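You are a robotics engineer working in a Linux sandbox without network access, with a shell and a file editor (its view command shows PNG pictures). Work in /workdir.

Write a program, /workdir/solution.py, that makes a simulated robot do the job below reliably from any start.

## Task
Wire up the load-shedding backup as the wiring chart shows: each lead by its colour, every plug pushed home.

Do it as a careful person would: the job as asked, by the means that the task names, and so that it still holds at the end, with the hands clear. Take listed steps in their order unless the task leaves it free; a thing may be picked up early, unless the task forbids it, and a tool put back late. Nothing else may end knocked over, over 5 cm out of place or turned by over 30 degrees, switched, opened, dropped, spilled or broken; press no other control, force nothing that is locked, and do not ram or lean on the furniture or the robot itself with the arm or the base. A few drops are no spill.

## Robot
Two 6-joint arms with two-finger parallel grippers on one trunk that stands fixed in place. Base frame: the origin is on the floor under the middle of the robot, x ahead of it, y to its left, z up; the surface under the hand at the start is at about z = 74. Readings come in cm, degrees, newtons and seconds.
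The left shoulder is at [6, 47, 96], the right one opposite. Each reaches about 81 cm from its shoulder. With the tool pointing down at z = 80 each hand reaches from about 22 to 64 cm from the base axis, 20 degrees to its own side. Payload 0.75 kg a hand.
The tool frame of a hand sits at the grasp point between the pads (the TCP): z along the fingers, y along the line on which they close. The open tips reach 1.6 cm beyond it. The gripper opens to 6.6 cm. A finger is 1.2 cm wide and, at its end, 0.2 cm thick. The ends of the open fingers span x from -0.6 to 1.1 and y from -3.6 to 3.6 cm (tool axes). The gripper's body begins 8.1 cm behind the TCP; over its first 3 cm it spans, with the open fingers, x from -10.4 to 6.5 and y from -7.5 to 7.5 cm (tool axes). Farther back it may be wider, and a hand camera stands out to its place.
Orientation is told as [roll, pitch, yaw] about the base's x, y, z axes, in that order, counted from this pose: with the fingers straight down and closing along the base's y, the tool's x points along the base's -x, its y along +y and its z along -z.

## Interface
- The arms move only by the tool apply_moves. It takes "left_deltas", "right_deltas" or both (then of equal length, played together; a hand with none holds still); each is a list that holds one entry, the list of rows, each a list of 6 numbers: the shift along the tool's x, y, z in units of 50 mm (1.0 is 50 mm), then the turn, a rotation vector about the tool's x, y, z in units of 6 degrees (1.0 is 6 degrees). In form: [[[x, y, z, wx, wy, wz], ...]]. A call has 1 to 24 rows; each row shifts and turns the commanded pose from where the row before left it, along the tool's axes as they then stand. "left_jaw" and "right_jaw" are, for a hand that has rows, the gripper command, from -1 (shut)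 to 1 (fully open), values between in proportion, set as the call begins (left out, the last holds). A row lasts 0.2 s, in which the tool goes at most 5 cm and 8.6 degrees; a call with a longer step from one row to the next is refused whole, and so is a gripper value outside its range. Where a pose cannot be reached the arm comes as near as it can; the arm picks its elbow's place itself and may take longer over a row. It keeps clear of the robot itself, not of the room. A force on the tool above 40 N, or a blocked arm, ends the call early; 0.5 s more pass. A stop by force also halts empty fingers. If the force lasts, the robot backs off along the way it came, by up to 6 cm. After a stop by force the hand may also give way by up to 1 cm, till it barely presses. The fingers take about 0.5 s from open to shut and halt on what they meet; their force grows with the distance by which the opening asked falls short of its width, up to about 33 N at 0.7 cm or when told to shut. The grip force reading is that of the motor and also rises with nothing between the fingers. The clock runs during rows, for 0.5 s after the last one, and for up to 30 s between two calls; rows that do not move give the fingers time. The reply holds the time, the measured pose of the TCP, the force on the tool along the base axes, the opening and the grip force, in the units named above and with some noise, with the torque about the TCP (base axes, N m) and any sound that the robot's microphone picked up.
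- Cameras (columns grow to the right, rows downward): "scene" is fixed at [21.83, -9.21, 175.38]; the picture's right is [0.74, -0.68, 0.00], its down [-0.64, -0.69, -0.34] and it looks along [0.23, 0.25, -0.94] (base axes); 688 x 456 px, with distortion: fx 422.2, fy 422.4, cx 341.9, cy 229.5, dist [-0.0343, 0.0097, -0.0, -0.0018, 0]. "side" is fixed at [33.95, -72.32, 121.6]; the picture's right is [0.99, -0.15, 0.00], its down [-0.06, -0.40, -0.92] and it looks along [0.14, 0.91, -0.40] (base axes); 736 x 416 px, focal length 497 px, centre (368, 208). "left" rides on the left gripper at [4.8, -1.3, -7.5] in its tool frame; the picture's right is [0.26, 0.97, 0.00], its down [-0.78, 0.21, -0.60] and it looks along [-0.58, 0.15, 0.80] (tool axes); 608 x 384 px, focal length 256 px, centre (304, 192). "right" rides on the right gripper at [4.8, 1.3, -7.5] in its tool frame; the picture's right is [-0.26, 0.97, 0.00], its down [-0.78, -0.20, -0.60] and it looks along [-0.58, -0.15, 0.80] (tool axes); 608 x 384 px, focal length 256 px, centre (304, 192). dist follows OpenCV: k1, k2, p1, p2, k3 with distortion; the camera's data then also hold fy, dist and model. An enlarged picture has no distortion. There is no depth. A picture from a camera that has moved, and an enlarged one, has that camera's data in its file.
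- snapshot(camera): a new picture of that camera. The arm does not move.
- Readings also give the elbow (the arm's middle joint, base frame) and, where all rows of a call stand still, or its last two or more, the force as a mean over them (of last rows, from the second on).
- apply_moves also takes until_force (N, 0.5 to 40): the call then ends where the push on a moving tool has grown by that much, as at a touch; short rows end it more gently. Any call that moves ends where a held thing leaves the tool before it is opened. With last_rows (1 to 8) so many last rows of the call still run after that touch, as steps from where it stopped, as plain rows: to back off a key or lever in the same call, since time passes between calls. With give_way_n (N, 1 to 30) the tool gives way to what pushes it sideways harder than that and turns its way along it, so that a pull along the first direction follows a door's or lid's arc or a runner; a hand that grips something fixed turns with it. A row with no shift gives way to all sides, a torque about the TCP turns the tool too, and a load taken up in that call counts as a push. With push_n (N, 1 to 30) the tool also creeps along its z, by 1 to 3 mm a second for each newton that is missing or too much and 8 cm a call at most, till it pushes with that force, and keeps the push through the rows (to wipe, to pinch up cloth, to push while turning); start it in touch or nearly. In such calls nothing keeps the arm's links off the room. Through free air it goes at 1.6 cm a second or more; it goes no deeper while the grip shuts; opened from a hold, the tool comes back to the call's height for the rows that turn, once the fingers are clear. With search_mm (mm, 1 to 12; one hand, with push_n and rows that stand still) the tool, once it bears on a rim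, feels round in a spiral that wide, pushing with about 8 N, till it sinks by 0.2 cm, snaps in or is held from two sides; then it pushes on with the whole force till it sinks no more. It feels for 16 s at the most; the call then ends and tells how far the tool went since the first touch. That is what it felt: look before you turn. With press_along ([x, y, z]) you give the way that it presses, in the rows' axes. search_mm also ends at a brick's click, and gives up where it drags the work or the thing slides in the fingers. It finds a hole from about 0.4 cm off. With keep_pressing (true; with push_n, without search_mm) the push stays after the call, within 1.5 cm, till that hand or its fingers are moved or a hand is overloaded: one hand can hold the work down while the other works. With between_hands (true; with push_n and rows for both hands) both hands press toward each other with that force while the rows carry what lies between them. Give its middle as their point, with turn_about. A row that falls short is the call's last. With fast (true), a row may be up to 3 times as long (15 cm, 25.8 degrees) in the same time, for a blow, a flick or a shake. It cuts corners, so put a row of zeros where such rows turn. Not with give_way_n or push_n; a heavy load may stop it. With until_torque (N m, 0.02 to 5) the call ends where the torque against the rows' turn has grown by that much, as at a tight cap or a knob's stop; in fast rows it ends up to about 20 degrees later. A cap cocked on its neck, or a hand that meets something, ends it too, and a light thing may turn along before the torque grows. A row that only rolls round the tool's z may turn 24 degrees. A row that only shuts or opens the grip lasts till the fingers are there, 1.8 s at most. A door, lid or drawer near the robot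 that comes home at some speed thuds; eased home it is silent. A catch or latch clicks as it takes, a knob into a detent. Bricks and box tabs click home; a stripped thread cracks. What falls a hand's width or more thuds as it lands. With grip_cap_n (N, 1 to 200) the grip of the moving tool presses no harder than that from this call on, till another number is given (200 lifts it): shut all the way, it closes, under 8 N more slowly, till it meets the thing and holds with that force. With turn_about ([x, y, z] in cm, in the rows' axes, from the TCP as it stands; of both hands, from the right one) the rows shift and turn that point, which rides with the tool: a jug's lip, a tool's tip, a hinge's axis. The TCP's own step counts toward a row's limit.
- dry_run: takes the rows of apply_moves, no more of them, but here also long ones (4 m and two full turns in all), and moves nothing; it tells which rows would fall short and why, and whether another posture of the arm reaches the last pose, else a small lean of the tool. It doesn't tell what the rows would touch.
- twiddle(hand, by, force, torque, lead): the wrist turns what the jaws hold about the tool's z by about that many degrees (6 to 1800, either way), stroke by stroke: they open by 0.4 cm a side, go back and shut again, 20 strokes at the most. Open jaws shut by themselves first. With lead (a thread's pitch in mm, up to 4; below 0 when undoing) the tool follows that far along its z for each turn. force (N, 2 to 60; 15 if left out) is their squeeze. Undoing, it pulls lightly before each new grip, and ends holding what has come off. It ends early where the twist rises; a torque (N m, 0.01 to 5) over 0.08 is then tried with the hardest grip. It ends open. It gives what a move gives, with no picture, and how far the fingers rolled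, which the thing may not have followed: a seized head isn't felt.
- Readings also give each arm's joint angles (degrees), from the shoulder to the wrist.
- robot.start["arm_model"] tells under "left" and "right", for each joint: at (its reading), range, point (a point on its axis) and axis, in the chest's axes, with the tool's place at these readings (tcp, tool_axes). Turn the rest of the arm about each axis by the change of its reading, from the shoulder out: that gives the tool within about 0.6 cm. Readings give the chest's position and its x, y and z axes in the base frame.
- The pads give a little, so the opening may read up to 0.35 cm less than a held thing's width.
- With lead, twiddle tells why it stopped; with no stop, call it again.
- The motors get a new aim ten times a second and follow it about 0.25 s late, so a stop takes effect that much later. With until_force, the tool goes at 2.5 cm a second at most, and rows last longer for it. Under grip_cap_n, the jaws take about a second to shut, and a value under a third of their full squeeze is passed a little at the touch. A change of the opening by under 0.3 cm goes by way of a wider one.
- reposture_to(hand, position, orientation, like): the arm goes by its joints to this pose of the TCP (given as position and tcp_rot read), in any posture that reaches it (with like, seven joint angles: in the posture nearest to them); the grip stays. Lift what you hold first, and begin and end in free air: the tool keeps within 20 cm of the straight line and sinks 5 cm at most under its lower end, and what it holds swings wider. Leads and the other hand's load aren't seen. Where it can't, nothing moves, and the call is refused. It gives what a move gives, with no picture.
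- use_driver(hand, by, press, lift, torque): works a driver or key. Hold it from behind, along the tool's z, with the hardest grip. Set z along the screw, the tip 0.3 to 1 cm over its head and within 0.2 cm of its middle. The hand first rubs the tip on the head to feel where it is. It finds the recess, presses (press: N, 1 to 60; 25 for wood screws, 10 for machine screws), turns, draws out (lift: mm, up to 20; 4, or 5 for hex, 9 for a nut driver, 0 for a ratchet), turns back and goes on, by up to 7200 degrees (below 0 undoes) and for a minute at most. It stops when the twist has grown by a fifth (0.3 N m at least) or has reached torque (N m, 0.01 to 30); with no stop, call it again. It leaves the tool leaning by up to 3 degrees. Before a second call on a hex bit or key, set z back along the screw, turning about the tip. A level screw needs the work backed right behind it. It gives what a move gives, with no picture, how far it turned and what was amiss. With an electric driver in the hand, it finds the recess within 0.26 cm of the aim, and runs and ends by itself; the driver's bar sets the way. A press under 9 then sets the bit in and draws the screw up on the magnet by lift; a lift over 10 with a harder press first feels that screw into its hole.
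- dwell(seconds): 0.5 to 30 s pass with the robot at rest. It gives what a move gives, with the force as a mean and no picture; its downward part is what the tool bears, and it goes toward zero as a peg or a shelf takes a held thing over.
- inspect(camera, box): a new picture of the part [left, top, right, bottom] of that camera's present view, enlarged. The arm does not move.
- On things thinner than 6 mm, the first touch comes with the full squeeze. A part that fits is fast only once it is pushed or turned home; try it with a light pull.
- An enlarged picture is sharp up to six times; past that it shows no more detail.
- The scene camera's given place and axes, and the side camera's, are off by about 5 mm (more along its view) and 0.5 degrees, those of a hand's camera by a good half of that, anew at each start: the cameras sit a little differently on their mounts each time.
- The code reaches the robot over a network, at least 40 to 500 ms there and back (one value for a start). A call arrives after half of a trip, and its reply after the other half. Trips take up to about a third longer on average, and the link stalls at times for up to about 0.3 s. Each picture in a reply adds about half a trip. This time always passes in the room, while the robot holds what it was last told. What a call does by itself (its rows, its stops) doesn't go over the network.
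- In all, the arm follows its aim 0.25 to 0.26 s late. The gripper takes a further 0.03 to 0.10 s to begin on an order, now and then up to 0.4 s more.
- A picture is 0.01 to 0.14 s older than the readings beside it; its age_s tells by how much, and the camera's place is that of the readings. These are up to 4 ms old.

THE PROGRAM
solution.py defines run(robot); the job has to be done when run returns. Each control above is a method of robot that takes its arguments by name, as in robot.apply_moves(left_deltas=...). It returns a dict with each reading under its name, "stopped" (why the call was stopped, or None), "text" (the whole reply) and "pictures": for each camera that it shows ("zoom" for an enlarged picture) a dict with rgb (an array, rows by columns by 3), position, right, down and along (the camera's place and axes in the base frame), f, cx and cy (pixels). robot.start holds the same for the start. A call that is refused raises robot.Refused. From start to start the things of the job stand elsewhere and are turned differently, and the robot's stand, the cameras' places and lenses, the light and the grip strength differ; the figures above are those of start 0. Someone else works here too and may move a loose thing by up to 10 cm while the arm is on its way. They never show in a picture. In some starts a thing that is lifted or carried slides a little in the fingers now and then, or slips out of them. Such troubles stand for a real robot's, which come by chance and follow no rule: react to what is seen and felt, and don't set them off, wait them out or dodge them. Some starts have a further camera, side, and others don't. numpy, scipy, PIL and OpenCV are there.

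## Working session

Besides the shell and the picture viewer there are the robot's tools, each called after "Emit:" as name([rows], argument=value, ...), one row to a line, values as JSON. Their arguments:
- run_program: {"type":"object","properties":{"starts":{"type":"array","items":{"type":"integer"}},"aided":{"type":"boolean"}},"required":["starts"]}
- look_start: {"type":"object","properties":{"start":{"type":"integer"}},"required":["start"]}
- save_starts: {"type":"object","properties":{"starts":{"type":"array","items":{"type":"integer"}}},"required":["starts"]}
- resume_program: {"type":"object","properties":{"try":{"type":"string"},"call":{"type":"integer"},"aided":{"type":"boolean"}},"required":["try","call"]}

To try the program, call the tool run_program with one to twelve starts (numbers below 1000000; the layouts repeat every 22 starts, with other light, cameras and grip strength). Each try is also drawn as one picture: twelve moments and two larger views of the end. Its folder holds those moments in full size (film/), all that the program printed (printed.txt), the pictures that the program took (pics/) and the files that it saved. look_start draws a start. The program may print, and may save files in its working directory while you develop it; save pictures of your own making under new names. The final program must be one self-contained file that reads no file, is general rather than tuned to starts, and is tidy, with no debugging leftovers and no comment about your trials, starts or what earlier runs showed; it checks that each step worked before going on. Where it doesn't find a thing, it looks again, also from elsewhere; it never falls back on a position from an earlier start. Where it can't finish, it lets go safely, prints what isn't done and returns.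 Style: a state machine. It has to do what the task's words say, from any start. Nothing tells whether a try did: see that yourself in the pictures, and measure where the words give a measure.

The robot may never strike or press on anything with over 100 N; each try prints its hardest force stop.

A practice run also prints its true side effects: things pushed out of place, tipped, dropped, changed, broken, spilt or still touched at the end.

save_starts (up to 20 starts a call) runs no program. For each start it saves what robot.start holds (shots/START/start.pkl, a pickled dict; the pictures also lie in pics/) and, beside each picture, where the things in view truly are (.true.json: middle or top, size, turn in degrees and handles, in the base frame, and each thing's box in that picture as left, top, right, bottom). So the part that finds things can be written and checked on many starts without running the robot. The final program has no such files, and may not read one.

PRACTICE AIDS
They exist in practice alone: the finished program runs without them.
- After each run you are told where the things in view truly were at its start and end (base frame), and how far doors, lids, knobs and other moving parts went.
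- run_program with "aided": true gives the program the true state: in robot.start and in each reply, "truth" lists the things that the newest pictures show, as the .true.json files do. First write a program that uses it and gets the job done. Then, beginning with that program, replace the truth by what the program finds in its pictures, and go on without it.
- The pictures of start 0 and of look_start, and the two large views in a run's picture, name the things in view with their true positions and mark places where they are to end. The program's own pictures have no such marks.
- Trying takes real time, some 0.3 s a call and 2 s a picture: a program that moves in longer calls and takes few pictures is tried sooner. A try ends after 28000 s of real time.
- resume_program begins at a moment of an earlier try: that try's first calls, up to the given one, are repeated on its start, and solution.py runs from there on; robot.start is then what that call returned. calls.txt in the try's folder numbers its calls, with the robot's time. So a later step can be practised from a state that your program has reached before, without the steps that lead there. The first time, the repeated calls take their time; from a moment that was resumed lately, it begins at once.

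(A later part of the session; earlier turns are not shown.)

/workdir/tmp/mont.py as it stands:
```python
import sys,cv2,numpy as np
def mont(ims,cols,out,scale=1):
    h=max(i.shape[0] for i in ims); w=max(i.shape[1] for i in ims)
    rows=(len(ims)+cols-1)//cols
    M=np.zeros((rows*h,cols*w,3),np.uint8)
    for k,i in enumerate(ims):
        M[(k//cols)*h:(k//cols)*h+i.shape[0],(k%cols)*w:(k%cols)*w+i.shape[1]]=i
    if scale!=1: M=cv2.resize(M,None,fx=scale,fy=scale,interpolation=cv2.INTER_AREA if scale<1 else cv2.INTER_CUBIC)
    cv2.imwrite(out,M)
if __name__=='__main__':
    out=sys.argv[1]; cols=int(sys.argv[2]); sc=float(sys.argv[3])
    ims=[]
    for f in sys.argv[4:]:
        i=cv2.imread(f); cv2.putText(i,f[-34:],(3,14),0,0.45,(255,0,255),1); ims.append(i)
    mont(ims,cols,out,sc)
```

View /workdir/tmp/m1.png

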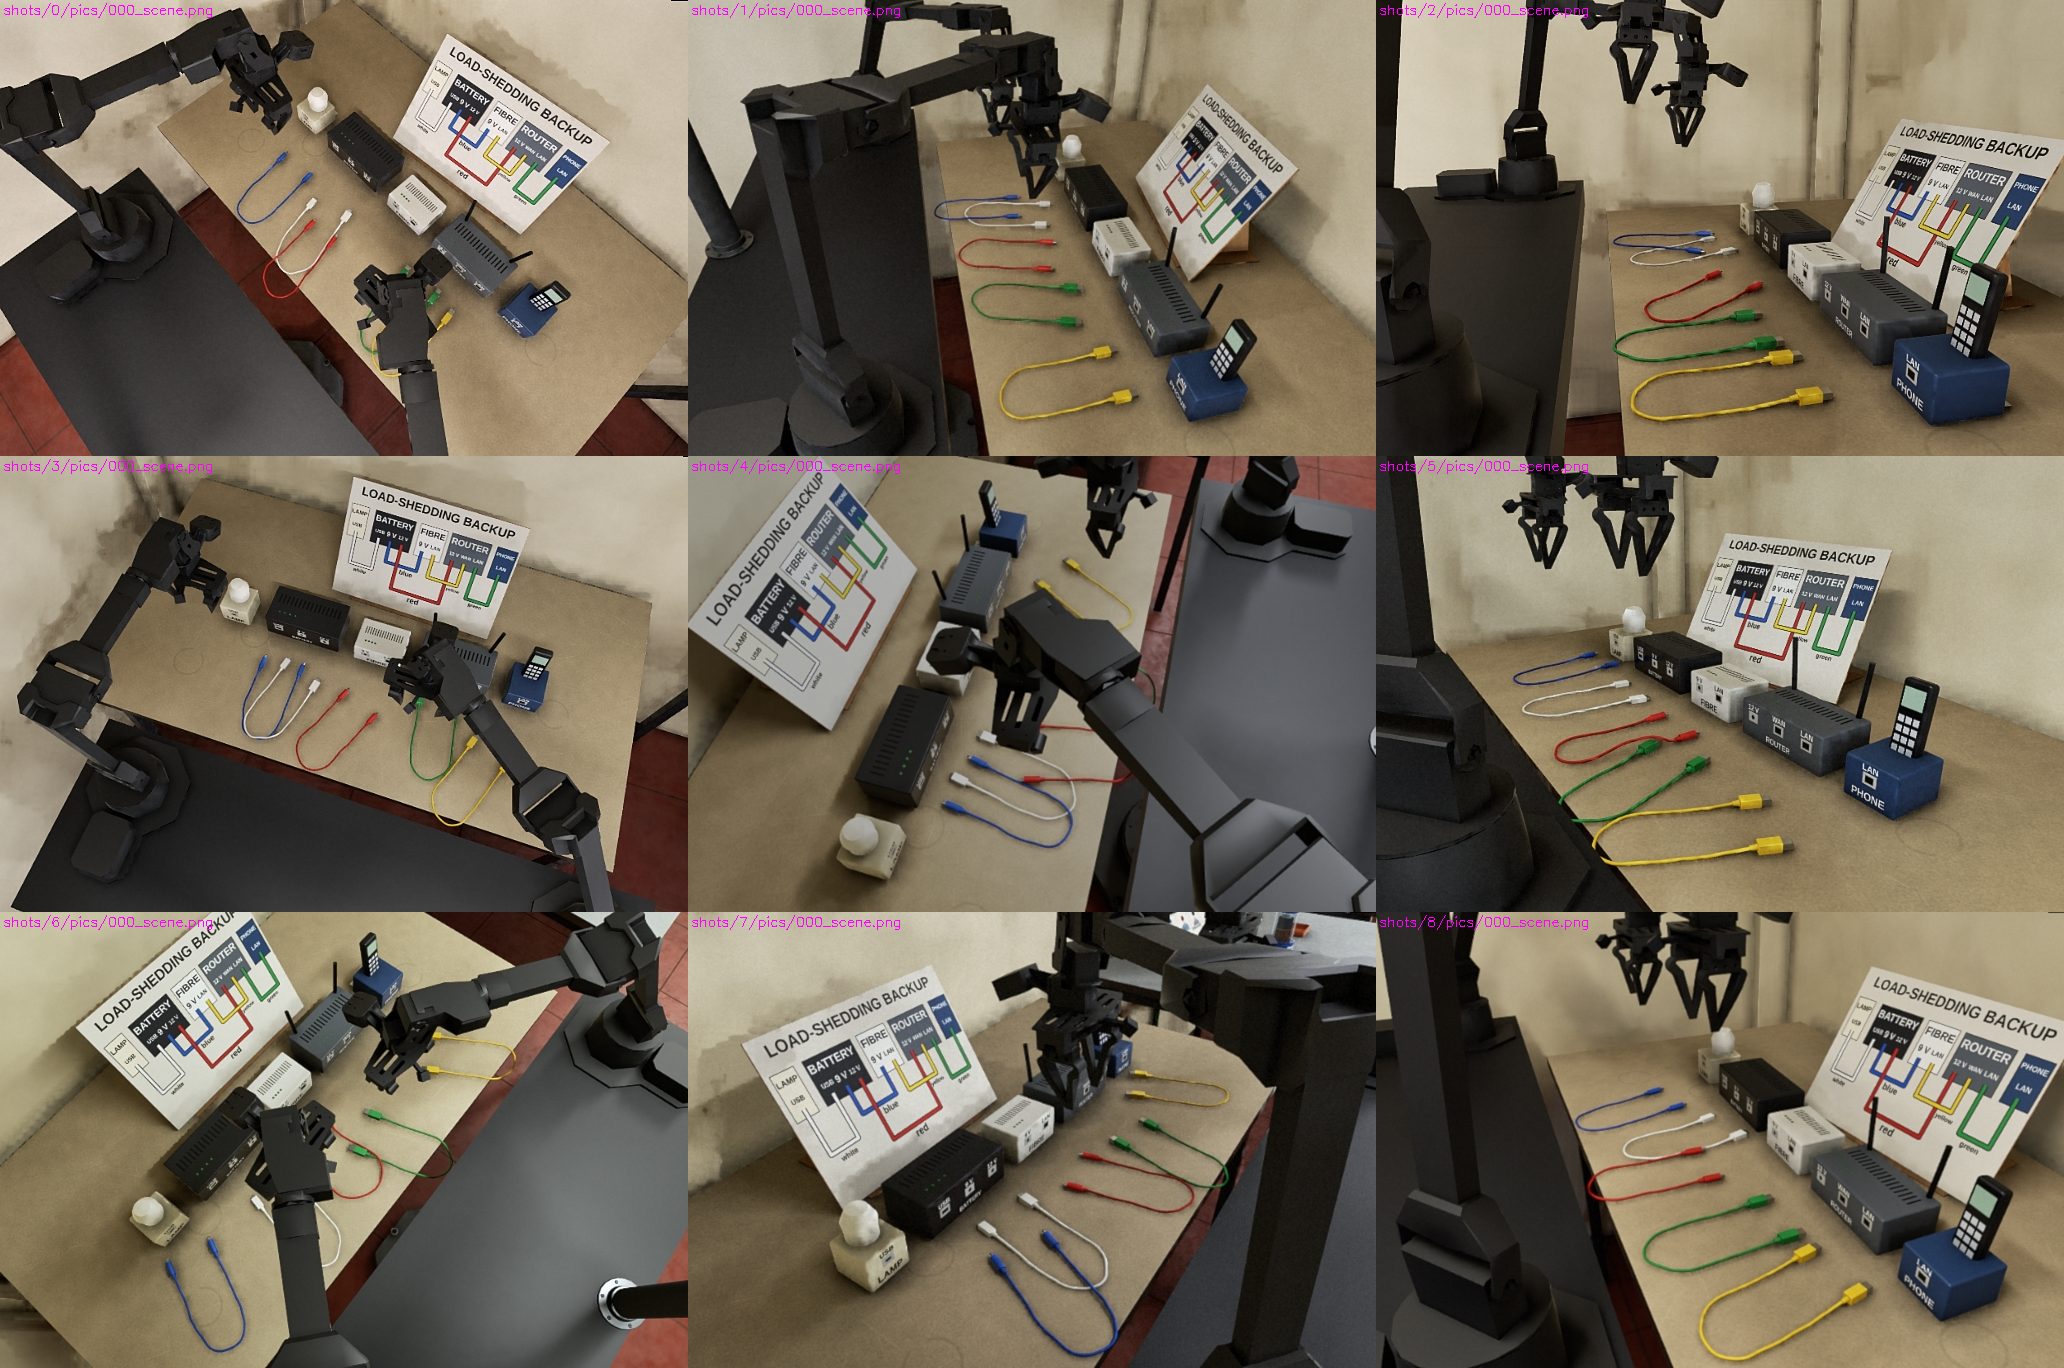

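View /workdir/tmp/m2.png

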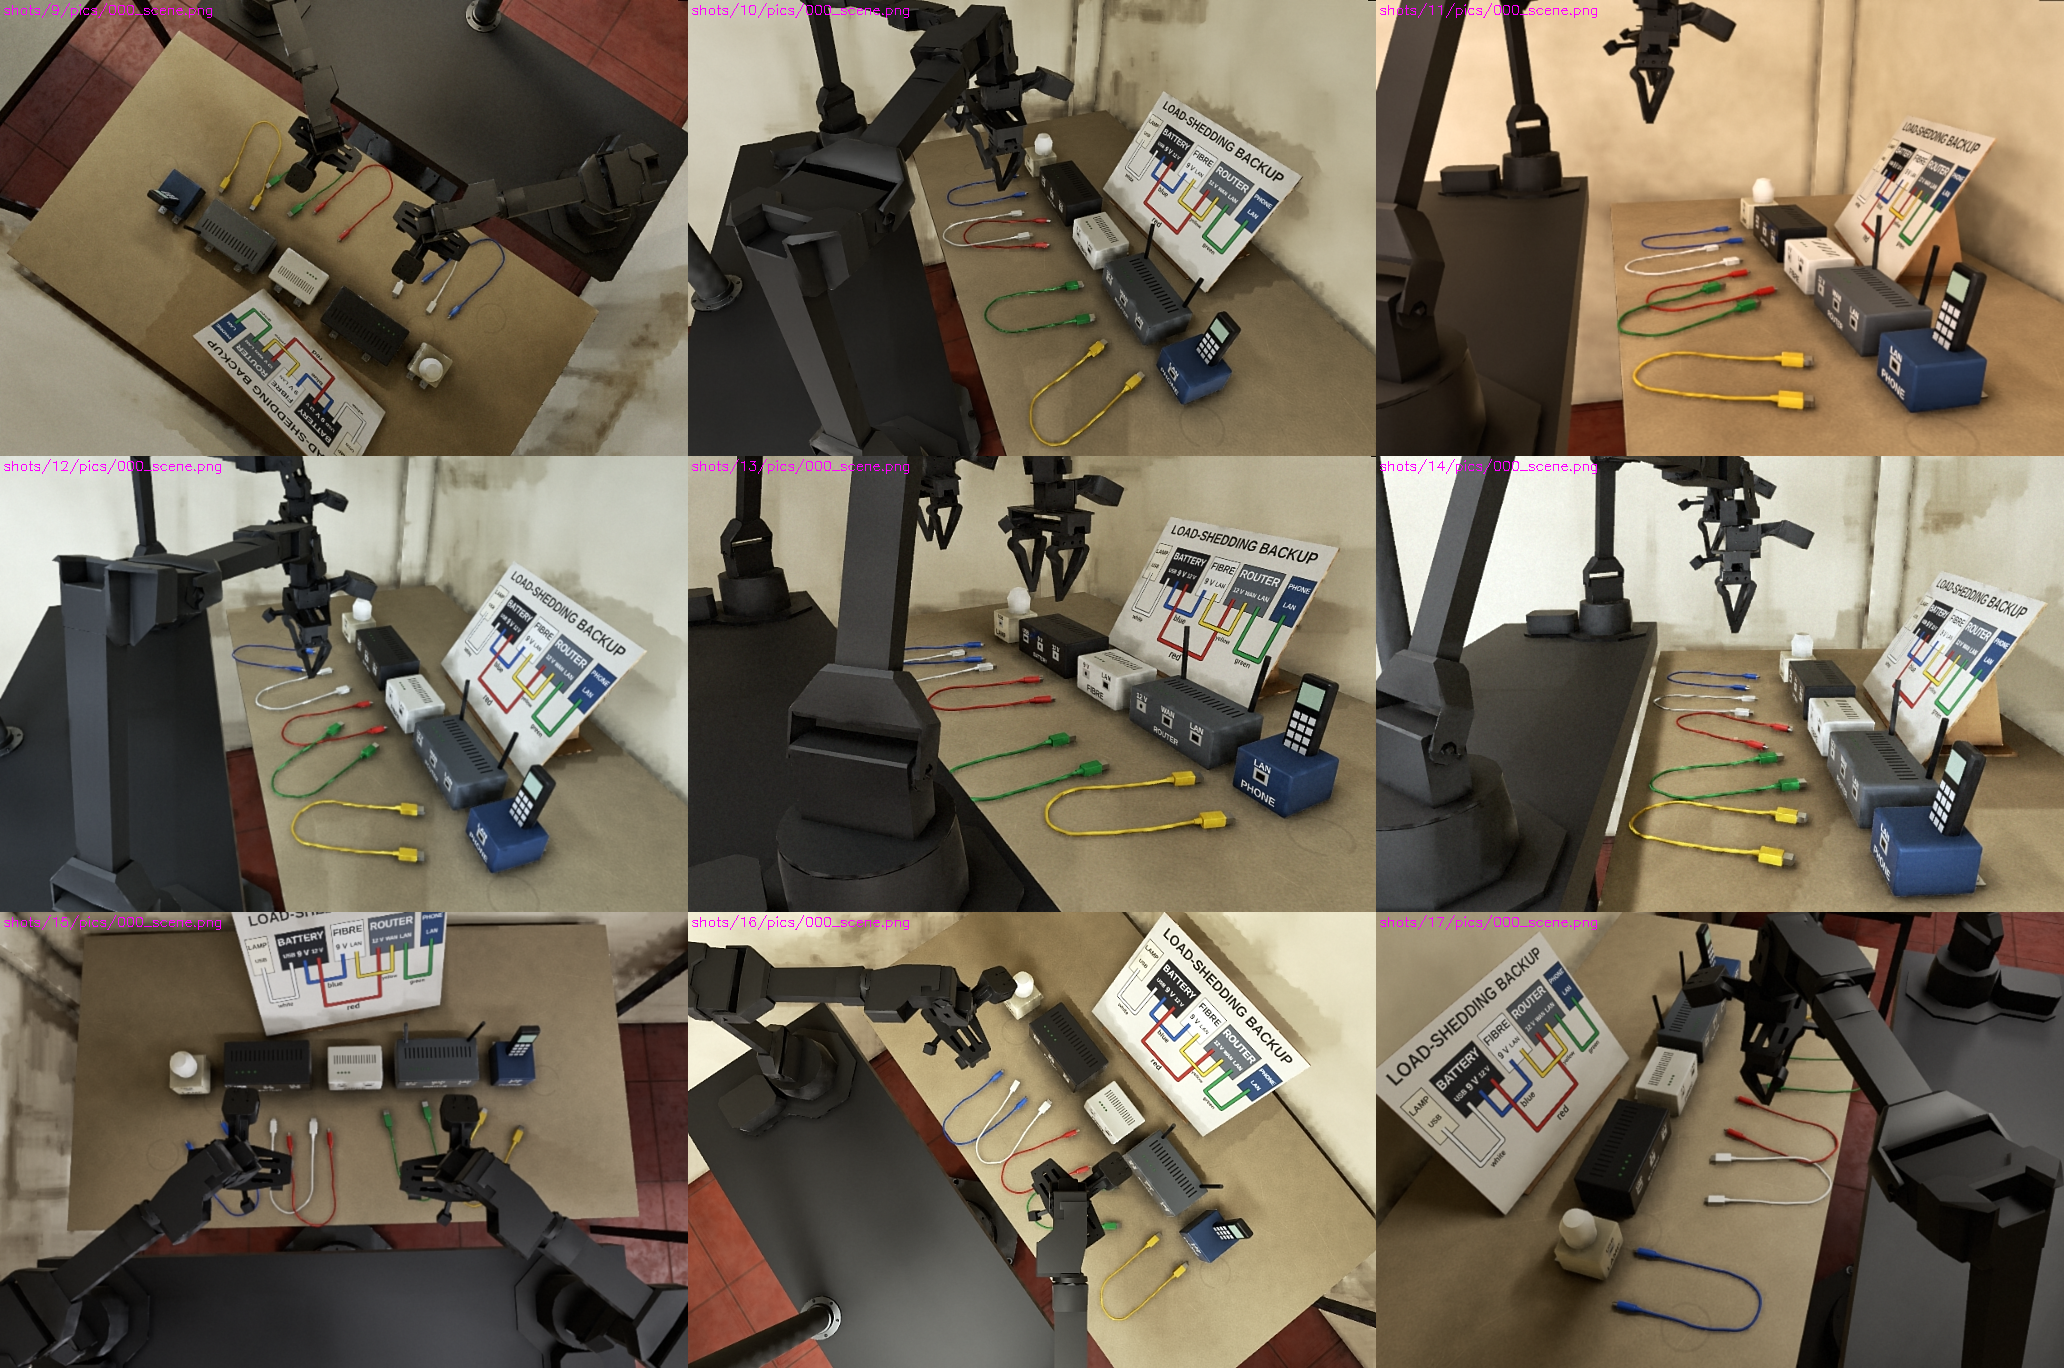

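View /workdir/tmp/m3.png

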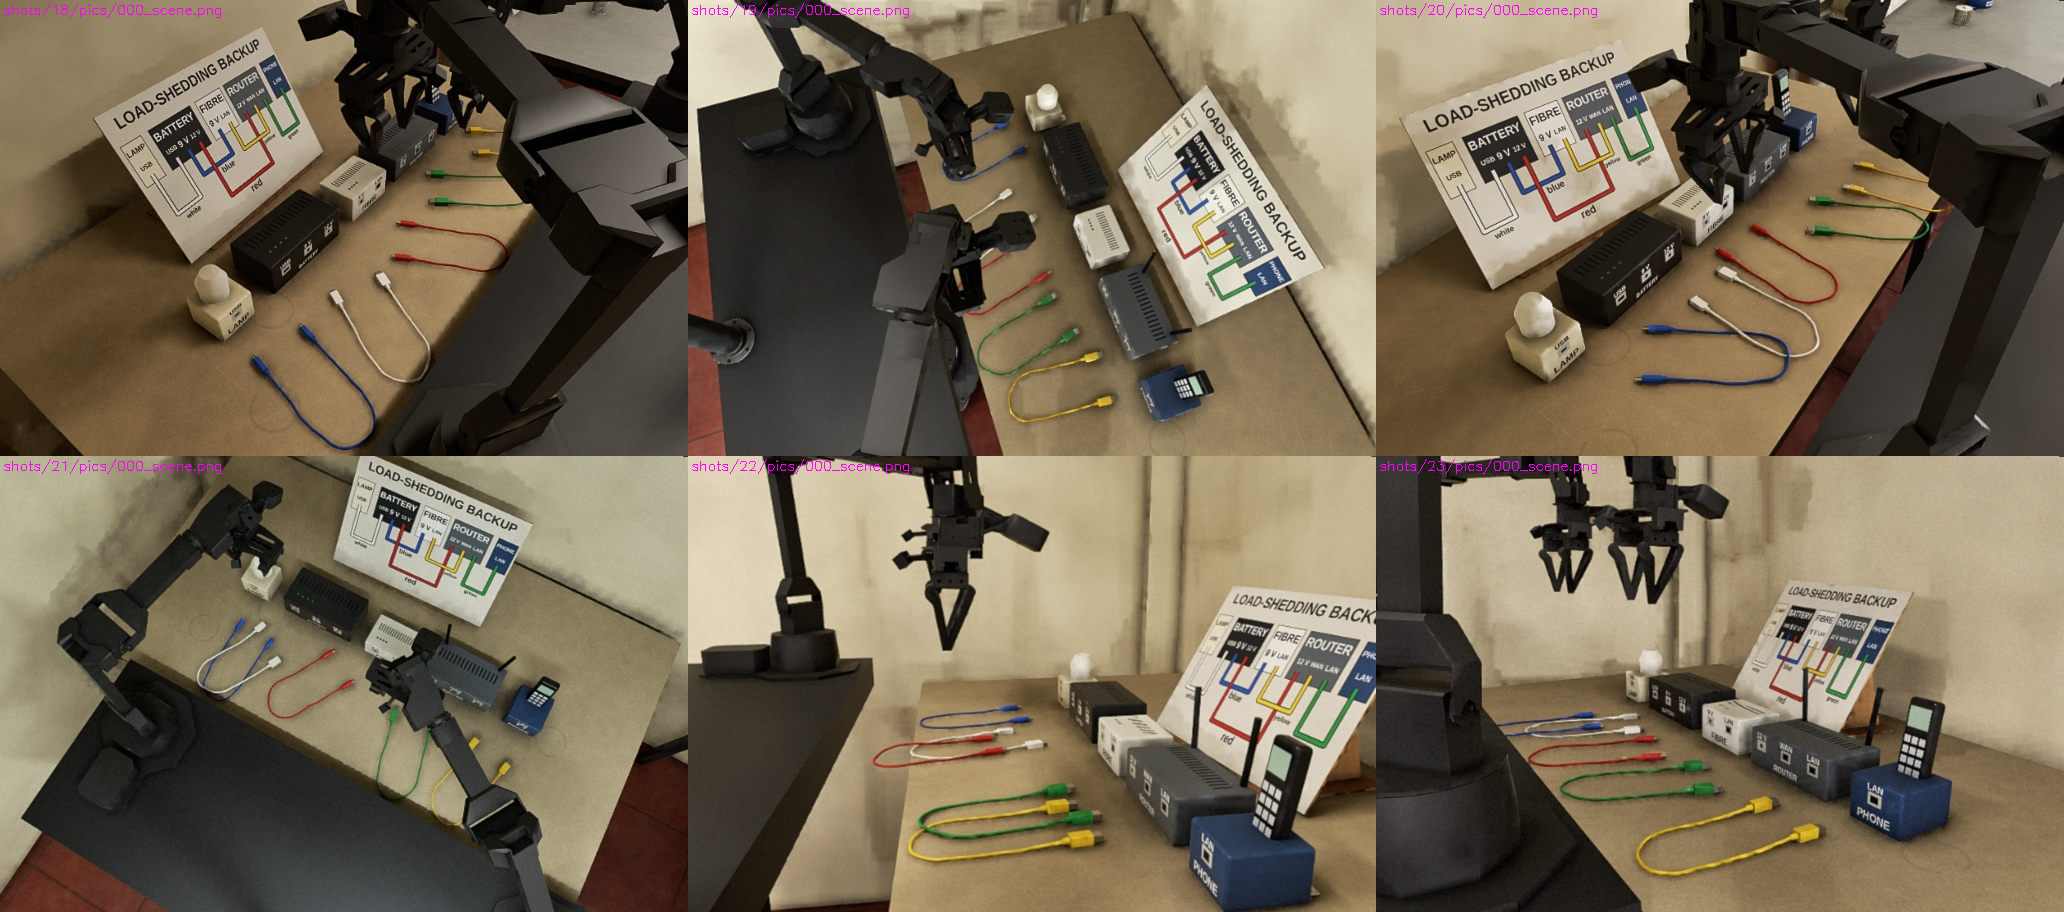

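```bash
cd /workdir; python3 - <<'E'
import json,pickle,glob,numpy as np
names=set()
for s in range(24):
    th={}
    for f in glob.glob(f'shots/{s}/pics/*.true.json'):
        for t in json.load(open(f))['things']:
            names.add(t['name'])
            th[(t['name'],tuple(t.get('centre',[])))]=t
    d=pickle.load(open(f'shots/{s}/start.pkl','rb'))
    print(s,'L',d['left_position'],'R',d['right_position'],'sh',d['arm_model']['left']['point'][1],d['arm_model']['right']['point'][1],d['chest position'],list(d['pictures']))
    print('   ',' '.join(f"{k[0][0]}({t['centre'][0]:.0f},{t['centre'][1]:.0f},{t['centre'][2]:.1f},{t['yaw']+90:.0f}{'' if t.get('tilt')==90 else ',T%s'%t.get('tilt')})" for k,t in sorted(th.items()) if 'plug' in k[0]))
print(names)
E
```

```text
0 L [42.52, 34.98, 107.41] R [34.8, -6.38, 97.84] sh [6.0, 47.0, 0.0] [6.0, -47.0, 0.0] [0.03, 0.0, 96.0] ['scene', 'right', 'left', 'side']
    b(48,43,74.6,7) b(49,34,74.6,7) g(49,-1,74.6,8) g(50,-10,74.6,8) r(41,24,74.6,5) r(42,17,74.6,13) w(45,28,74.4,9) w(49,19,74.5,15) y(48,-6,74.6,6) y(49,-16,74.6,6)
1 L [34.98, 5.6, 101.06] R [35.68, -21.85, 103.88] sh [6.0, 47.0, 0.0] [6.0, -47.0, 0.0] [0.01, -0.01, 96.0] ['scene', 'right', 'left', 'side']
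    b(38,9,74.6,-11) b(40,17,74.6,-10) g(42,-27,74.6,-20) g(45,-19,74.6,-20) r(41,-12,74.6,-18) r(44,-3,74.6,-18) w(44,4,74.5,-14) w(47,12,74.4,-16) y(46,-45,74.6,0) y(46,-35,74.6,0)
2 L [37.87, 17.7, 98.04] R [27.09, -10.41, 107.21] sh [6.0, 47.0, 0.0] [6.0, -47.0, 0.0] [-0.0, -0.0, 96.0] ['scene', 'right', 'left', 'side']
    b(40,22,74.6,-34,T88) b(44,34,74.6,-16) g(42,-11,74.6,3) g(43,-20,74.6,3) r(41,7,74.6,38) r(47,0,74.6,38) w(44,30,74.4,20) w(47,21,74.5,18) y(44,-25,74.6,2) y(44,-34,74.6,2)
3 L [40.7, 43.85, 106.32] R [35.25, -3.61, 102.2] sh [6.0, 47.0, 0.0] [6.0, -47.0, 0.0] [-0.0, 0.02, 95.99] ['scene', 'right', 'left', 'side']
    b(45,36,74.6,-3) b(46,26,74.6,-2) g(49,-4,74.6,7) g(50,-13,74.6,7) r(40,6,74.6,-24) r(44,14,74.6,-24) w(43,21,74.5,-11) w(47,30,74.4,-14) y(39,-27,74.6,-21) y(42,-18,74.6,-21)
4 L [35.4, 22.35, 104.54] R [33.17, -12.39, 104.5] sh [6.0, 47.0, 0.0] [6.0, -47.0, 0.0] [0.0, -0.01, 95.98] ['scene', 'right', 'left', 'side']
    b(47,17,74.6,-13) b(48,26,74.6,-7) g(34,-17,74.6,-30) g(38,-9,74.6,-30) r(37,18,74.7,15,T88) r(39,8,74.6,14) w(46,12,74.5,-8) w(49,21,74.4,-11) y(42,-34,74.6,-29) y(46,-26,74.6,-29)
5 L [34.14, 9.28, 100.05] R [35.15, -22.7, 103.32] sh [6.0, 47.0, 0.0] [6.0, -47.0, 0.0] [0.0, 0.0, 96.02] ['scene', 'right', 'left', 'side']
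    b(49,31,74.6,8) b(50,22,74.6,8) g(39,-18,74.6,19) g(42,-26,74.6,19) r(45,-9,74.6,2) r(46,-18,74.6,2) w(46,1,74.5,-6) w(47,10,74.4,-6) y(38,-47,74.6,-24) y(42,-39,74.6,-24)
6 L [36.47, 20.55, 102.18] R [34.96, -5.3, 97.9] sh [6.0, 47.0, 0.0] [6.0, -47.0, 0.0] [0.01, -0.0, 96.01] ['scene', 'right', 'left', 'side']
    b(46,39,74.6,-22) b(50,47,74.6,-22) g(36,4,74.6,17) g(38,-5,74.6,17) r(46,3,74.6,-8) r(47,12,74.6,-8) w(44,17,74.5,-12) w(45,26,74.4,-12) y(35,-22,74.6,32) y(40,-30,74.6,32)
7 L [36.01, 21.32, 102.0] R [28.37, -6.02, 106.86] sh [6.0, 47.0, 0.0] [6.0, -47.0, 0.0] [0.02, -0.0, 96.01] ['scene', 'right', 'left', 'side']
    b(39,23,74.6,-25) b(43,31,74.6,-25) g(39,-15,74.6,-12) g(41,-6,74.6,-12) r(42,10,74.6,13) r(44,1,74.6,13) w(47,17,74.5,-11) w(48,26,74.4,-11) y(46,-23,74.6,21) y(50,-32,74.6,21)
8 L [35.02, 5.52, 101.53] R [35.78, -21.59, 105.42] sh [6.0, 47.0, 0.0] [6.0, -47.0, 0.0] [-0.01, 0.01, 96.01] ['scene', 'right', 'left', 'side']
    b(42,23,74.6,13) b(44,14,74.6,13) g(44,-22,74.6,2) g(45,-31,74.6,2) r(40,-13,74.6,-2) r(41,-4,74.6,-2) w(47,8,74.4,17) w(50,-1,74.5,17) y(45,-35,74.6,12) y(47,-44,74.6,12)
9 L [37.78, 17.91, 101.29] R [34.19, -9.15, 97.95] sh [6.0, 47.0, 0.0] [6.0, -47.0, 0.0] [0.01, 0.01, 96.0] ['scene', 'right', 'left', 'side']
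    b(40,25,74.6,-18) b(44,35,74.6,-14) g(42,-20,74.6,-18) g(45,-12,74.6,-18) r(41,-7,74.6,-13) r(43,2,74.6,-13) w(46,30,74.4,0) w(47,20,74.5,7) y(49,-21,74.6,5) y(50,-30,74.6,5)
10 L [31.78, 15.55, 103.13] R [30.56, -17.9, 110.92] sh [6.0, 47.0, 0.0] [6.0, -47.0, 0.0] [0.01, -0.01, 95.99] ['scene', 'right', 'left', 'side']
    b(48,21,74.6,-4) b(48,30,74.6,-4) g(46,-24,74.6,-10) g(47,-15,74.6,-10) r(46,-0,74.6,-17) r(49,8,74.6,-20) w(43,4,74.5,-7) w(44,14,74.4,-8) y(45,-31,74.6,19) y(48,-40,74.6,19)
11 L [32.01, 27.01, 108.4] R [28.62, -4.39, 104.81] sh [6.0, 47.0, 0.0] [6.0, -47.0, 0.0] [-0.01, 0.01, 96.0] ['scene', 'right', 'left', 'side']
    b(48,38,74.6,7) b(49,28,74.6,7) g(39,3,74.6,26) g(43,-6,74.6,26) r(45,9,74.6,15) r(48,-0,74.6,15) w(43,25,74.4,14) w(45,16,74.5,14) y(42,-32,74.6,-20) y(45,-23,74.6,-20)
12 L [38.69, 24.47, 102.73] R [33.63, -11.05, 98.01] sh [6.0, 47.0, 0.0] [6.0, -47.0, 0.0] [-0.0, 0.0, 96.01] ['scene', 'right', 'left', 'side']
    b(37,23,74.6,-31) b(42,31,74.6,-31) g(40,-2,74.7,31,T88) g(45,-10,74.6,29) r(49,5,74.6,1) r(49,-4,74.6,1) w(44,20,74.4,11) w(46,12,74.5,11) y(43,-35,74.6,-24) y(47,-26,74.6,-24)
13 L [33.14, 12.48, 101.39] R [38.9, -15.21, 97.92] sh [6.0, 47.0, 0.0] [6.0, -47.0, 0.0] [-0.01, 0.01, 96.01] ['scene', 'right', 'left', 'side']
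    b(43,21,74.6,-22) b(47,30,74.6,-22) g(40,-26,74.6,-3) g(40,-17,74.6,-3) r(45,-3,74.6,-17) r(48,6,74.6,-17) w(41,27,74.4,-2) w(43,16,74.5,-3) y(46,-43,74.6,-20) y(49,-34,74.6,-20)
14 L [31.55, 16.16, 105.36] R [34.22, -8.92, 97.85] sh [6.0, 47.0, 0.0] [6.0, -47.0, 0.0] [-0.0, -0.01, 96.0] ['scene', 'right', 'left', 'side']
    b(38,28,74.6,-21) b(42,37,74.6,-21) g(40,-8,74.6,11) g(42,-17,74.6,10) r(39,-3,74.6,-36) r(44,4,74.6,-36) w(38,13,74.5,-14) w(39,21,74.4,-13) y(37,-34,74.6,-20) y(40,-26,74.6,-20)
15 L [33.13, 12.56, 104.47] R [30.36, -18.26, 107.12] sh [6.0, 47.0, 0.0] [6.0, -47.0, 0.0] [-0.0, -0.01, 96.02] ['scene', 'right', 'left', 'side']
    b(41,32,74.6,29) b(46,24,74.6,29) g(47,-13,74.6,10) g(48,-22,74.6,10) r(42,9,74.6,5) r(43,0,74.6,3) w(45,4,74.5,-3) w(46,13,74.4,-3) y(42,-43,74.6,-28) y(47,-35,74.6,-28)
16 L [35.07, 22.77, 106.44] R [33.74, -10.7, 100.74] sh [6.0, 47.0, 0.0] [6.0, -47.0, 0.0] [-0.01, -0.01, 95.99] ['scene', 'right', 'left', 'side']
    b(41,24,74.6,4) b(42,14,74.6,7) g(42,-22,74.6,-35) g(47,-14,74.6,-35) r(44,-7,74.6,-17) r(47,1,74.6,-15) w(43,19,74.4,23) w(46,10,74.5,15) y(48,-31,74.6,5) y(49,-40,74.6,5)
17 L [34.17, 9.32, 103.96] R [35.94, -21.43, 105.03] sh [6.0, 47.0, 0.0] [6.0, -47.0, 0.0] [-0.0, -0.01, 95.99] ['scene', 'right', 'left', 'side']
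    b(49,33,74.6,2) b(50,24,74.6,2) g(38,-17,74.6,13) g(40,-26,74.6,13) r(42,-4,74.6,-13) r(43,-12,74.6,-11) w(42,11,74.4,15) w(43,2,74.5,16) y(38,-40,74.6,32) y(43,-48,74.6,32)
18 L [33.45, 30.11, 110.48] R [35.38, -0.76, 97.69] sh [6.0, 47.0, 0.0] [6.0, -47.0, 0.0] [-0.0, 0.01, 96.02] ['scene', 'right', 'left', 'side']
    b(39,41,74.6,-13) b(41,50,74.6,-13) g(38,-1,74.6,35) g(43,-8,74.6,35) r(36,17,74.6,26) r(40,9,74.6,26) w(36,24,74.5,-27) w(40,32,74.4,-27) y(38,-22,74.6,38) y(44,-29,74.6,38)
19 L [32.07, 15.06, 101.08] R [27.19, -10.09, 107.31] sh [6.0, 47.0, 0.0] [6.0, -47.0, 0.0] [-0.01, -0.01, 95.99] ['scene', 'right', 'left', 'side']
    b(46,37,74.6,14) b(49,28,74.6,14) g(42,-10,74.6,12) g(44,-19,74.6,12) r(41,4,74.6,14) r(43,-5,74.6,14) w(41,18,74.4,19) w(44,9,74.5,19) y(46,-34,74.6,-5) y(47,-25,74.6,-5)
20 L [37.55, 29.95, 103.78] R [34.98, -5.25, 97.82] sh [6.0, 47.0, 0.0] [6.0, -47.0, 0.0] [-0.0, 0.0, 96.0] ['scene', 'right', 'left', 'side']
    b(42,42,74.6,35) b(47,34,74.6,31) g(38,-1,74.6,26) g(42,-9,74.6,26) r(47,5,74.6,-9) r(49,14,74.6,-9) w(45,26,74.5,-9,T88) w(45,18,74.5,-3) y(38,-16,74.6,10) y(39,-25,74.6,10)
21 L [43.59, 39.18, 106.32] R [35.37, -0.35, 97.81] sh [6.0, 47.0, 0.0] [6.0, -47.0, 0.0] [-0.01, 0.01, 96.0] ['scene', 'right', 'left', 'side']
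    b(39,37,74.6,-5) b(40,46,74.6,-3) g(38,1,74.6,12) g(40,-8,74.6,12) r(39,14,74.6,-30) r(44,22,74.6,-30) w(36,33,74.5,-26) w(42,41,74.4,-20) y(39,-28,74.6,-12) y(41,-19,74.6,-12)
22 L [33.94, 30.27, 101.36] R [34.73, -6.78, 97.79] sh [6.0, 47.0, 0.0] [6.0, -47.0, 0.0] [-0.01, 0.0, 96.0] ['scene', 'right', 'left', 'side']
    b(48,43,74.6,7) b(49,34,74.6,7) g(49,-1,74.6,8) g(50,-10,74.6,8) r(41,24,74.6,5) r(42,17,74.6,13) w(45,28,74.4,9) w(49,19,74.5,15) y(48,-6,74.6,6) y(49,-16,74.6,6)
23 L [34.5, 8.03, 100.97] R [35.16, -22.63, 101.94] sh [6.0, 47.0, 0.0] [6.0, -47.0, 0.0] [-0.01, 0.0, 95.99] ['scene', 'right', 'left', 'side']
    b(38,9,74.6,-11) b(40,17,74.6,-10) g(42,-27,74.6,-20) g(45,-19,74.6,-20) r(41,-12,74.6,-19) r(44,-3,74.6,-18) w(44,4,74.5,-14) w(47,12,74.4,-16) y(46,-36,74.6,0) y(46,-45,74.6,0)
{'wiring chart', 'yellow lead', 'green plug', 'white plug', 'blue lead', 'green lead', 'white lead', 'yellow plug', 'blue plug', 'red plug', 'red lead'}
```

```bash
cd /workdir; cat > solution.py <<'E'
import numpy as np, json
def run(robot):
    s=robot.start
    print(json.dumps(s.get('truth'),default=str)[:6000])
    r=robot.inspect(camera='right',box=[250,200,400,300])
    print(r['text']); print({k:(v if k!='rgb' else v.shape) for k,v in r['pictures']['zoom'].items()})
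    r=robot.inspect(camera='right',box=[240,140,390,220])
    r=robot.inspect(camera='right',box=[250,140,330,210])
    r=robot.inspect(camera='left',box=[170,20,400,130])
    r=robot.snapshot(camera='left')
    print(r['text'], list(r['pictures']))
    r=robot.apply_moves(right_deltas=[[[0,0,0,0,0,0]]*2],right_jaw=-0.6)
    print(r['text'], list(r['pictures']))
    print(r.keys())
    r=robot.dry_run(right_deltas=[[[-5,0,3,0,0,0],[0,0,0,0,5,0]]])
    print(r)
    r=robot.dwell(seconds=0.5)
    print(r['text'], list(r['pictures']))
    print(dir(robot))
E
```

```text
(no output)
```

Emit:
run_program(starts=[0], aided=true)

```text
start 0: the program ran to its end; ended at 6 s after 8 calls; force stops 0; side effects: none; picture: runs/003_start0/film.png
truly, at the start (base frame, cm): blue lead middle [36.6, 37.5, 74.2]; blue plug middle [47.6, 43.4, 74.6], turned -83.0 degrees; blue plug middle [48.7, 34.3, 74.6], turned -83.0 degrees; white lead middle [35.6, 20.7, 74.2]; white plug middle [44.6, 27.9, 74.4], turned -81.0 degrees; white plug middle [48.9, 19.3, 74.5], turned -75.0 degrees; red lead middle [29.7, 18.4, 74.3]; red plug middle [40.6, 23.7, 74.6], turned -85.0 degrees; red plug middle [41.7, 16.6, 74.6], turned -77.0 degrees; green lead middle [38.1, -7.3, 74.3]; green plug middle [49.1, -1.1, 74.6], turned -82.0 degrees; green plug middle [50.4, -10.2, 74.6], turned -82.0 degrees; yellow lead middle [36.9, -12.3, 74.3]; yellow plug middle [48.2, -6.5, 74.6], turned -84.0 degrees; yellow plug middle [49.1, -15.6, 74.6], turned -84.0 degrees
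truly, at the end (base frame, cm): blue lead middle [36.6, 37.5, 74.2]; blue plug middle [47.6, 43.4, 74.6], turned -83.0 degrees; blue plug middle [48.7, 34.3, 74.6], turned -83.0 degrees; white lead middle [35.6, 20.7, 74.2]; white plug middle [44.6, 27.9, 74.4], turned -81.0 degrees; white plug middle [48.9, 19.3, 74.5], turned -75.0 degrees; red lead middle [29.7, 18.4, 74.3]; red plug middle [40.6, 23.7, 74.6], turned -85.0 degrees; red plug middle [41.7, 16.6, 74.6], turned -77.0 degrees; green lead middle [38.1, -7.3, 74.3]; green plug middle [49.1, -1.1, 74.6], turned -82.0 degrees; green plug middle [50.4, -10.2, 74.6], turned -82.0 degrees; yellow lead middle [36.9, -12.3, 74.3]; yellow plug middle [48.2, -6.5, 74.6], turned -84.0 degrees; yellow plug middle [49.1, -15.6, 74.6], turned -84.0 degrees
'centre': [29.7, 18.4, 74.3], 'corners': [[23.2, 20.8, 74.2], [23.7, 14.4, 73.9], [39.6, 16.2, 74.6], [38.4, 23.5, 74.6]], 'top_z': 74.6}, {'name': 'red plug', 'centre': [40.6, 23.7, 74.6], 'size': [1.2, 1.2, 4.6], 'yaw': -85.0, 'tilt': 90, 'foot_top_z': [73.9, 75.3]}, {'name': 'red plug', 'centre': [41.7, 16.6, 74.6], 'size': [1.2, 1.2, 4.6], 'yaw': -77.0, 'tilt': 90, 'foot_top_z': [74.0, 75.2]}, {'name': 'green lead', 'centre': [38.1, -7.3, 74.3], 'corners': [[31.3, -5.2, 74.4], [33.1, -11.6, 74.5], [48.2, -10.5, 74.6], [46.8, -1.4, 74.6]], 'top_z': 74.6}, {'name': 'green plug', 'centre': [49.1, -1.1, 74.6], 'size': [1.5, 1.3, 5.0], 'yaw': -82.0, 'tilt': 90, 'foot_top_z': [74.0, 75.3]}, {'name': 'green plug', 'centre': [50.4, -10.2, 74.6], 'size': [1.5, 1.3, 5.0], 'yaw': -82.0, 'tilt': 90, 'foot_top_z': [74.0, 75.3]}, {'name': 'yellow lead', 'centre': [36.9, -12.3, 74.3], 'corners': [[30.7, -9.7, 74.2], [30.7, -16.2, 74.2], [46.8, -15.9, 74.6], [45.9, -6.7, 74.6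]], 'top_z': 74.6}, {'name': 'yellow plug', 'centre': [48.2, -6.5, 74.6], 'size': [1.5, 1.3, 5.0], 'yaw': -84.0, 'tilt': 90, 'foot_top_z': [74.0, 75.3]}, {'name': 'yellow plug', 'centre': [49.1, -15.6, 74.6], 'size': [1.5, 1.3, 5.0], 'yaw': -84.0, 'tilt': 90, 'foot_top_z': [74.0, 75.3]}], 'pictures': {}}
time_s: 5.6
left_position: [42.53, 34.98, 107.42]
left_tcp_rot: [0.2, 0.6, -0.1]
left_contact_force: [0.1, 0.7, -0.8]
left_mean force: [-0.67, 0.23, -0.32]
left_ft_torque: [-0.04, -0.05, 0.0]
left_gripper_width: 6.6
left_grasp_force: 0.0
left_joint angles: [18.2, 5.5, 0.0, 80.5, 0.1, 94.7, 18.1]
left_elbow: [14.32, 44.32, 125.31]
right_position: [34.8, -6.4, 97.81]
right_tcp_rot: [-0.8, 0.5, 0.0]
right_contact_force: [0.7, -0.8, -0.2]
right_mean force: [0.46, 0.19, -0.08]
right_ft_torque: [0.01, 0.0, 0.0]
right_gripper_width: 1.32
right_grasp_force: 0.0
right_joint angles: [54.7, 30.0, 0.0, 62.5, -0.1, 88.5, 54.6]
right_elbow: [17.58, -30.62, 119.0]
chest position: [0.03, 0.0, 96.0]
chest axes: [[1.0, 0.0, 0.0], [0.0, 1.0, 0.0], [0.0, 0.0, 1.0]] []
['Refused', '__class__', '__delattr__', '__dict__', '__dir__', '__doc__', '__eq__', '__firstlineno__', '__format__', '__ge__', '__getattr__', '__getattribute__', '__getstate__', '__gt__', '__hash__', '__init__', '__init_subclass__', '__le__', '__lt__', '__module__', '__ne__', '__new__', '__reduce__', '__reduce_ex__', '__repr__', '__setattr__', '__sizeof__', '__static_attributes__', '__str__', '__subclasshook__', '__weakref__', '_answer', '_n', 'start']
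```

```bash
cd /workdir; ls -R runs/003_start0 | head -50; cat runs/003_start0/calls.txt; cut -c1-700 runs/003_start0/printed.txt | grep -v '^left_\|^right_\|^chest' ; grep -l 'wiring chart' shots/*/pics/*.true.json | head -3
```

```text
runs/003_start0:
calls.txt
film
film.png
pics
printed.txt
solution.py

runs/003_start0/film:
00_0s.png
01_0s.png
02_0s.png
03_6s.png
04_6s.png
05_6s.png
06_6s.png
07_6s.png
08_6s.png
09_6s.png
10_6s.png
11_6s.png

runs/003_start0/pics:
000_left.json
000_left.png
000_right.json
000_right.png
000_scene.json
000_scene.png
000_side.json
000_side.png
001_zoom.json
001_zoom.png
002_zoom.json
002_zoom.png
003_zoom.json
003_zoom.png
004_zoom.json
004_zoom.png
005_left.json
005_left.png
1 0.2 s inspect
2 0.7 s inspect
3 1.2 s inspect
4 1.8 s inspect
5 2.3 s snapshot
6 3.9 s apply_moves
7 4.2 s dry_run
8 5.6 s dwell
[{"name": "blue lead", "centre": [36.6, 37.5, 74.2], "corners": [[29.8, 39.8, 74.2], [30.2, 33.9, 74.2], [46.6, 34.0, 74.6], [45.5, 43.2, 74.6]], "top_z": 74.6}, {"name": "blue plug", "centre": [47.6, 43.4, 74.6], "size": [1.2, 1.2, 4.6], "yaw": -83.0, "tilt": 90, "foot_top_z": [74.0, 75.2]}, {"name": "blue plug", "centre": [48.7, 34.3, 74.6], "size": [1.2, 1.2, 4.6], "yaw": -83.0, "tilt": 90, "foot_top_z": [74.0, 75.2]}, {"name": "white lead", "centre": [35.6, 20.7, 74.2], "corners": [[28.7, 22.4, 74.2], [29.4, 17.0, 74.2], [46.8, 18.7, 74.5], [42.7, 27.6, 74.4]], "top_z": 74.5}, {"name": "white plug", "centre": [44.6, 27.9, 74.4], "size": [1.4, 0.9, 4.4], "yaw": -81.0, "tilt": 90, "foot_to
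3.84 times; it has an f, cx and cy of its own
{'position': array([ 29.92,  -4.94, 105.24]), 'right': array([ 0.2547,  0.9669, -0.0148]), 'down': array([ 0.7808, -0.1966,  0.593 ]), 'along': array([ 0.5704, -0.1626, -0.805 ]), 'f': 982.6, 'cx': 223.4, 'cy': -30.7, 'age_s': 0.048, 'rgb': (384, 608, 3)}
taken ['left']
time_s: 3.9
right joints allow a turn about the tool's z of: [120.0, -230.0]
dict_keys(['stopped', 'text', 'time_s', 'left_position', 'left_tcp_rot', 'left_contact_force', 'left_mean force', 'left_ft_torque', 'left_gripper_width', 'left_grasp_force', 'left_joint angles', 'left_elbow', 'right_position', 'right_tcp_rot', 'right_contact_force', 'right_mean force', 'right_ft_torque', 'right_gripper_width', 'right_grasp_force', 'right_joint angles', 'right_elbow', "right joints allow a turn about the tool's z of", 'chest position', 'chest axes', 'truth', 'pictures'])
{'stopped': None, 'text': 'right hand would fall short: row 1, 2 (row 1: the arm is stretched; short by 13.1 cm and 0.0 degrees; no clear posture reaches the last pose from here)', 'right hand would fall short': 'row 1, 2 (row 1: the arm is stretched; short by 13.1 cm and 0.0 degrees; no clear posture reaches the last pose from here)', 'truth': [{'name': 'blue lead', 'centre': [36.6, 37.5, 74.2], 'corners': [[29.8, 39.8, 74.2], [30.2, 33.9, 74.2], [46.6, 34.0, 74.6], [45.5, 43.2, 74.6]], 'top_z': 74.6}, {'name': 'blue plug', 'centre': [47.6, 43.4, 74.6], 'size': [1.2, 1.2, 4.6], 'yaw': -83.0, 'tilt': 90, 'foot_top_z': [74.0, 75.2]}, {'name': 'blue plug', 'centre': [48.7, 34.3, 74.6], 'size':
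time_s: 5.6
['Refused', '__class__', '__delattr__', '__dict__', '__dir__', '__doc__', '__eq__', '__firstlineno__', '__format__', '__ge__', '__getattr__', '__getattribute__', '__getstate__', '__gt__', '__hash__', '__init__', '__init_subclass__', '__le__', '__lt__', '__module__', '__ne__', '__new__', '__reduce__', '__reduce_ex__', '__repr__', '__setattr__', '__sizeof__', '__static_attributes__', '__str__', '__subclasshook__', '__weakref__', '_answer', '_n', 'start']
shots/14/pics/000_left.true.json
shots/14/pics/000_right.true.json
shots/14/pics/000_scene.true.json
```

```bash
cd /workdir; python3 tmp/mont.py tmp/m1.png 2 1 runs/003_start0/pics/00{1,2,3,4}_zoom.png; python3 - <<'E'
import json
for t in json.load(open('shots/14/pics/000_scene.true.json'))['things']:
    if 'chart' in t['name']: print(t)
E
cat runs/003_start0/pics/00{1,2,3,4}_zoom.json
```

```text
{'name': 'wiring chart', 'centre': [73.8, 8.0, 87.3], 'size': [42.0, 19.0, 26.6], 'yaw': -94.0, 'tilt': 0, 'foot_top_z': [74.0, 100.6], 'box': [486, 115, 672, 310]}
{"position": [29.92, -4.94, 105.24], "right": [0.2547, 0.9669, -0.0148], "down": [0.7808, -0.1966, 0.593], "along": [0.5704, -0.1626, -0.805], "f": 982.6, "cx": 223.4, "cy": -30.7, "age_s": 0.048}{"position": [29.94, -4.95, 105.23], "right": [0.2547, 0.9669, -0.0155], "down": [0.7801, -0.196, 0.5941], "along": [0.5714, -0.1634, -0.8042], "f": 1037.2, "cx": 259.4, "cy": 240.6, "age_s": 0.046}{"position": [29.93, -4.95, 105.23], "right": [0.2546, 0.9669, -0.0156], "down": [0.7801, -0.1959, 0.5941], "along": [0.5714, -0.1634, -0.8042], "f": 1403.7, "cx": 380.8, "cy": 285.3, "age_s": 0.035}{"position": [37.88, 33.7, 115.02], "right": [-0.2555, 0.9668, 0.0054], "down": [0.7823, 0.2034, 0.5887], "along": [0.5681, 0.1546, -0.8083], "f": 676.4, "cx": 354.2, "cy":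 501.3, "age_s": 0.039}
```

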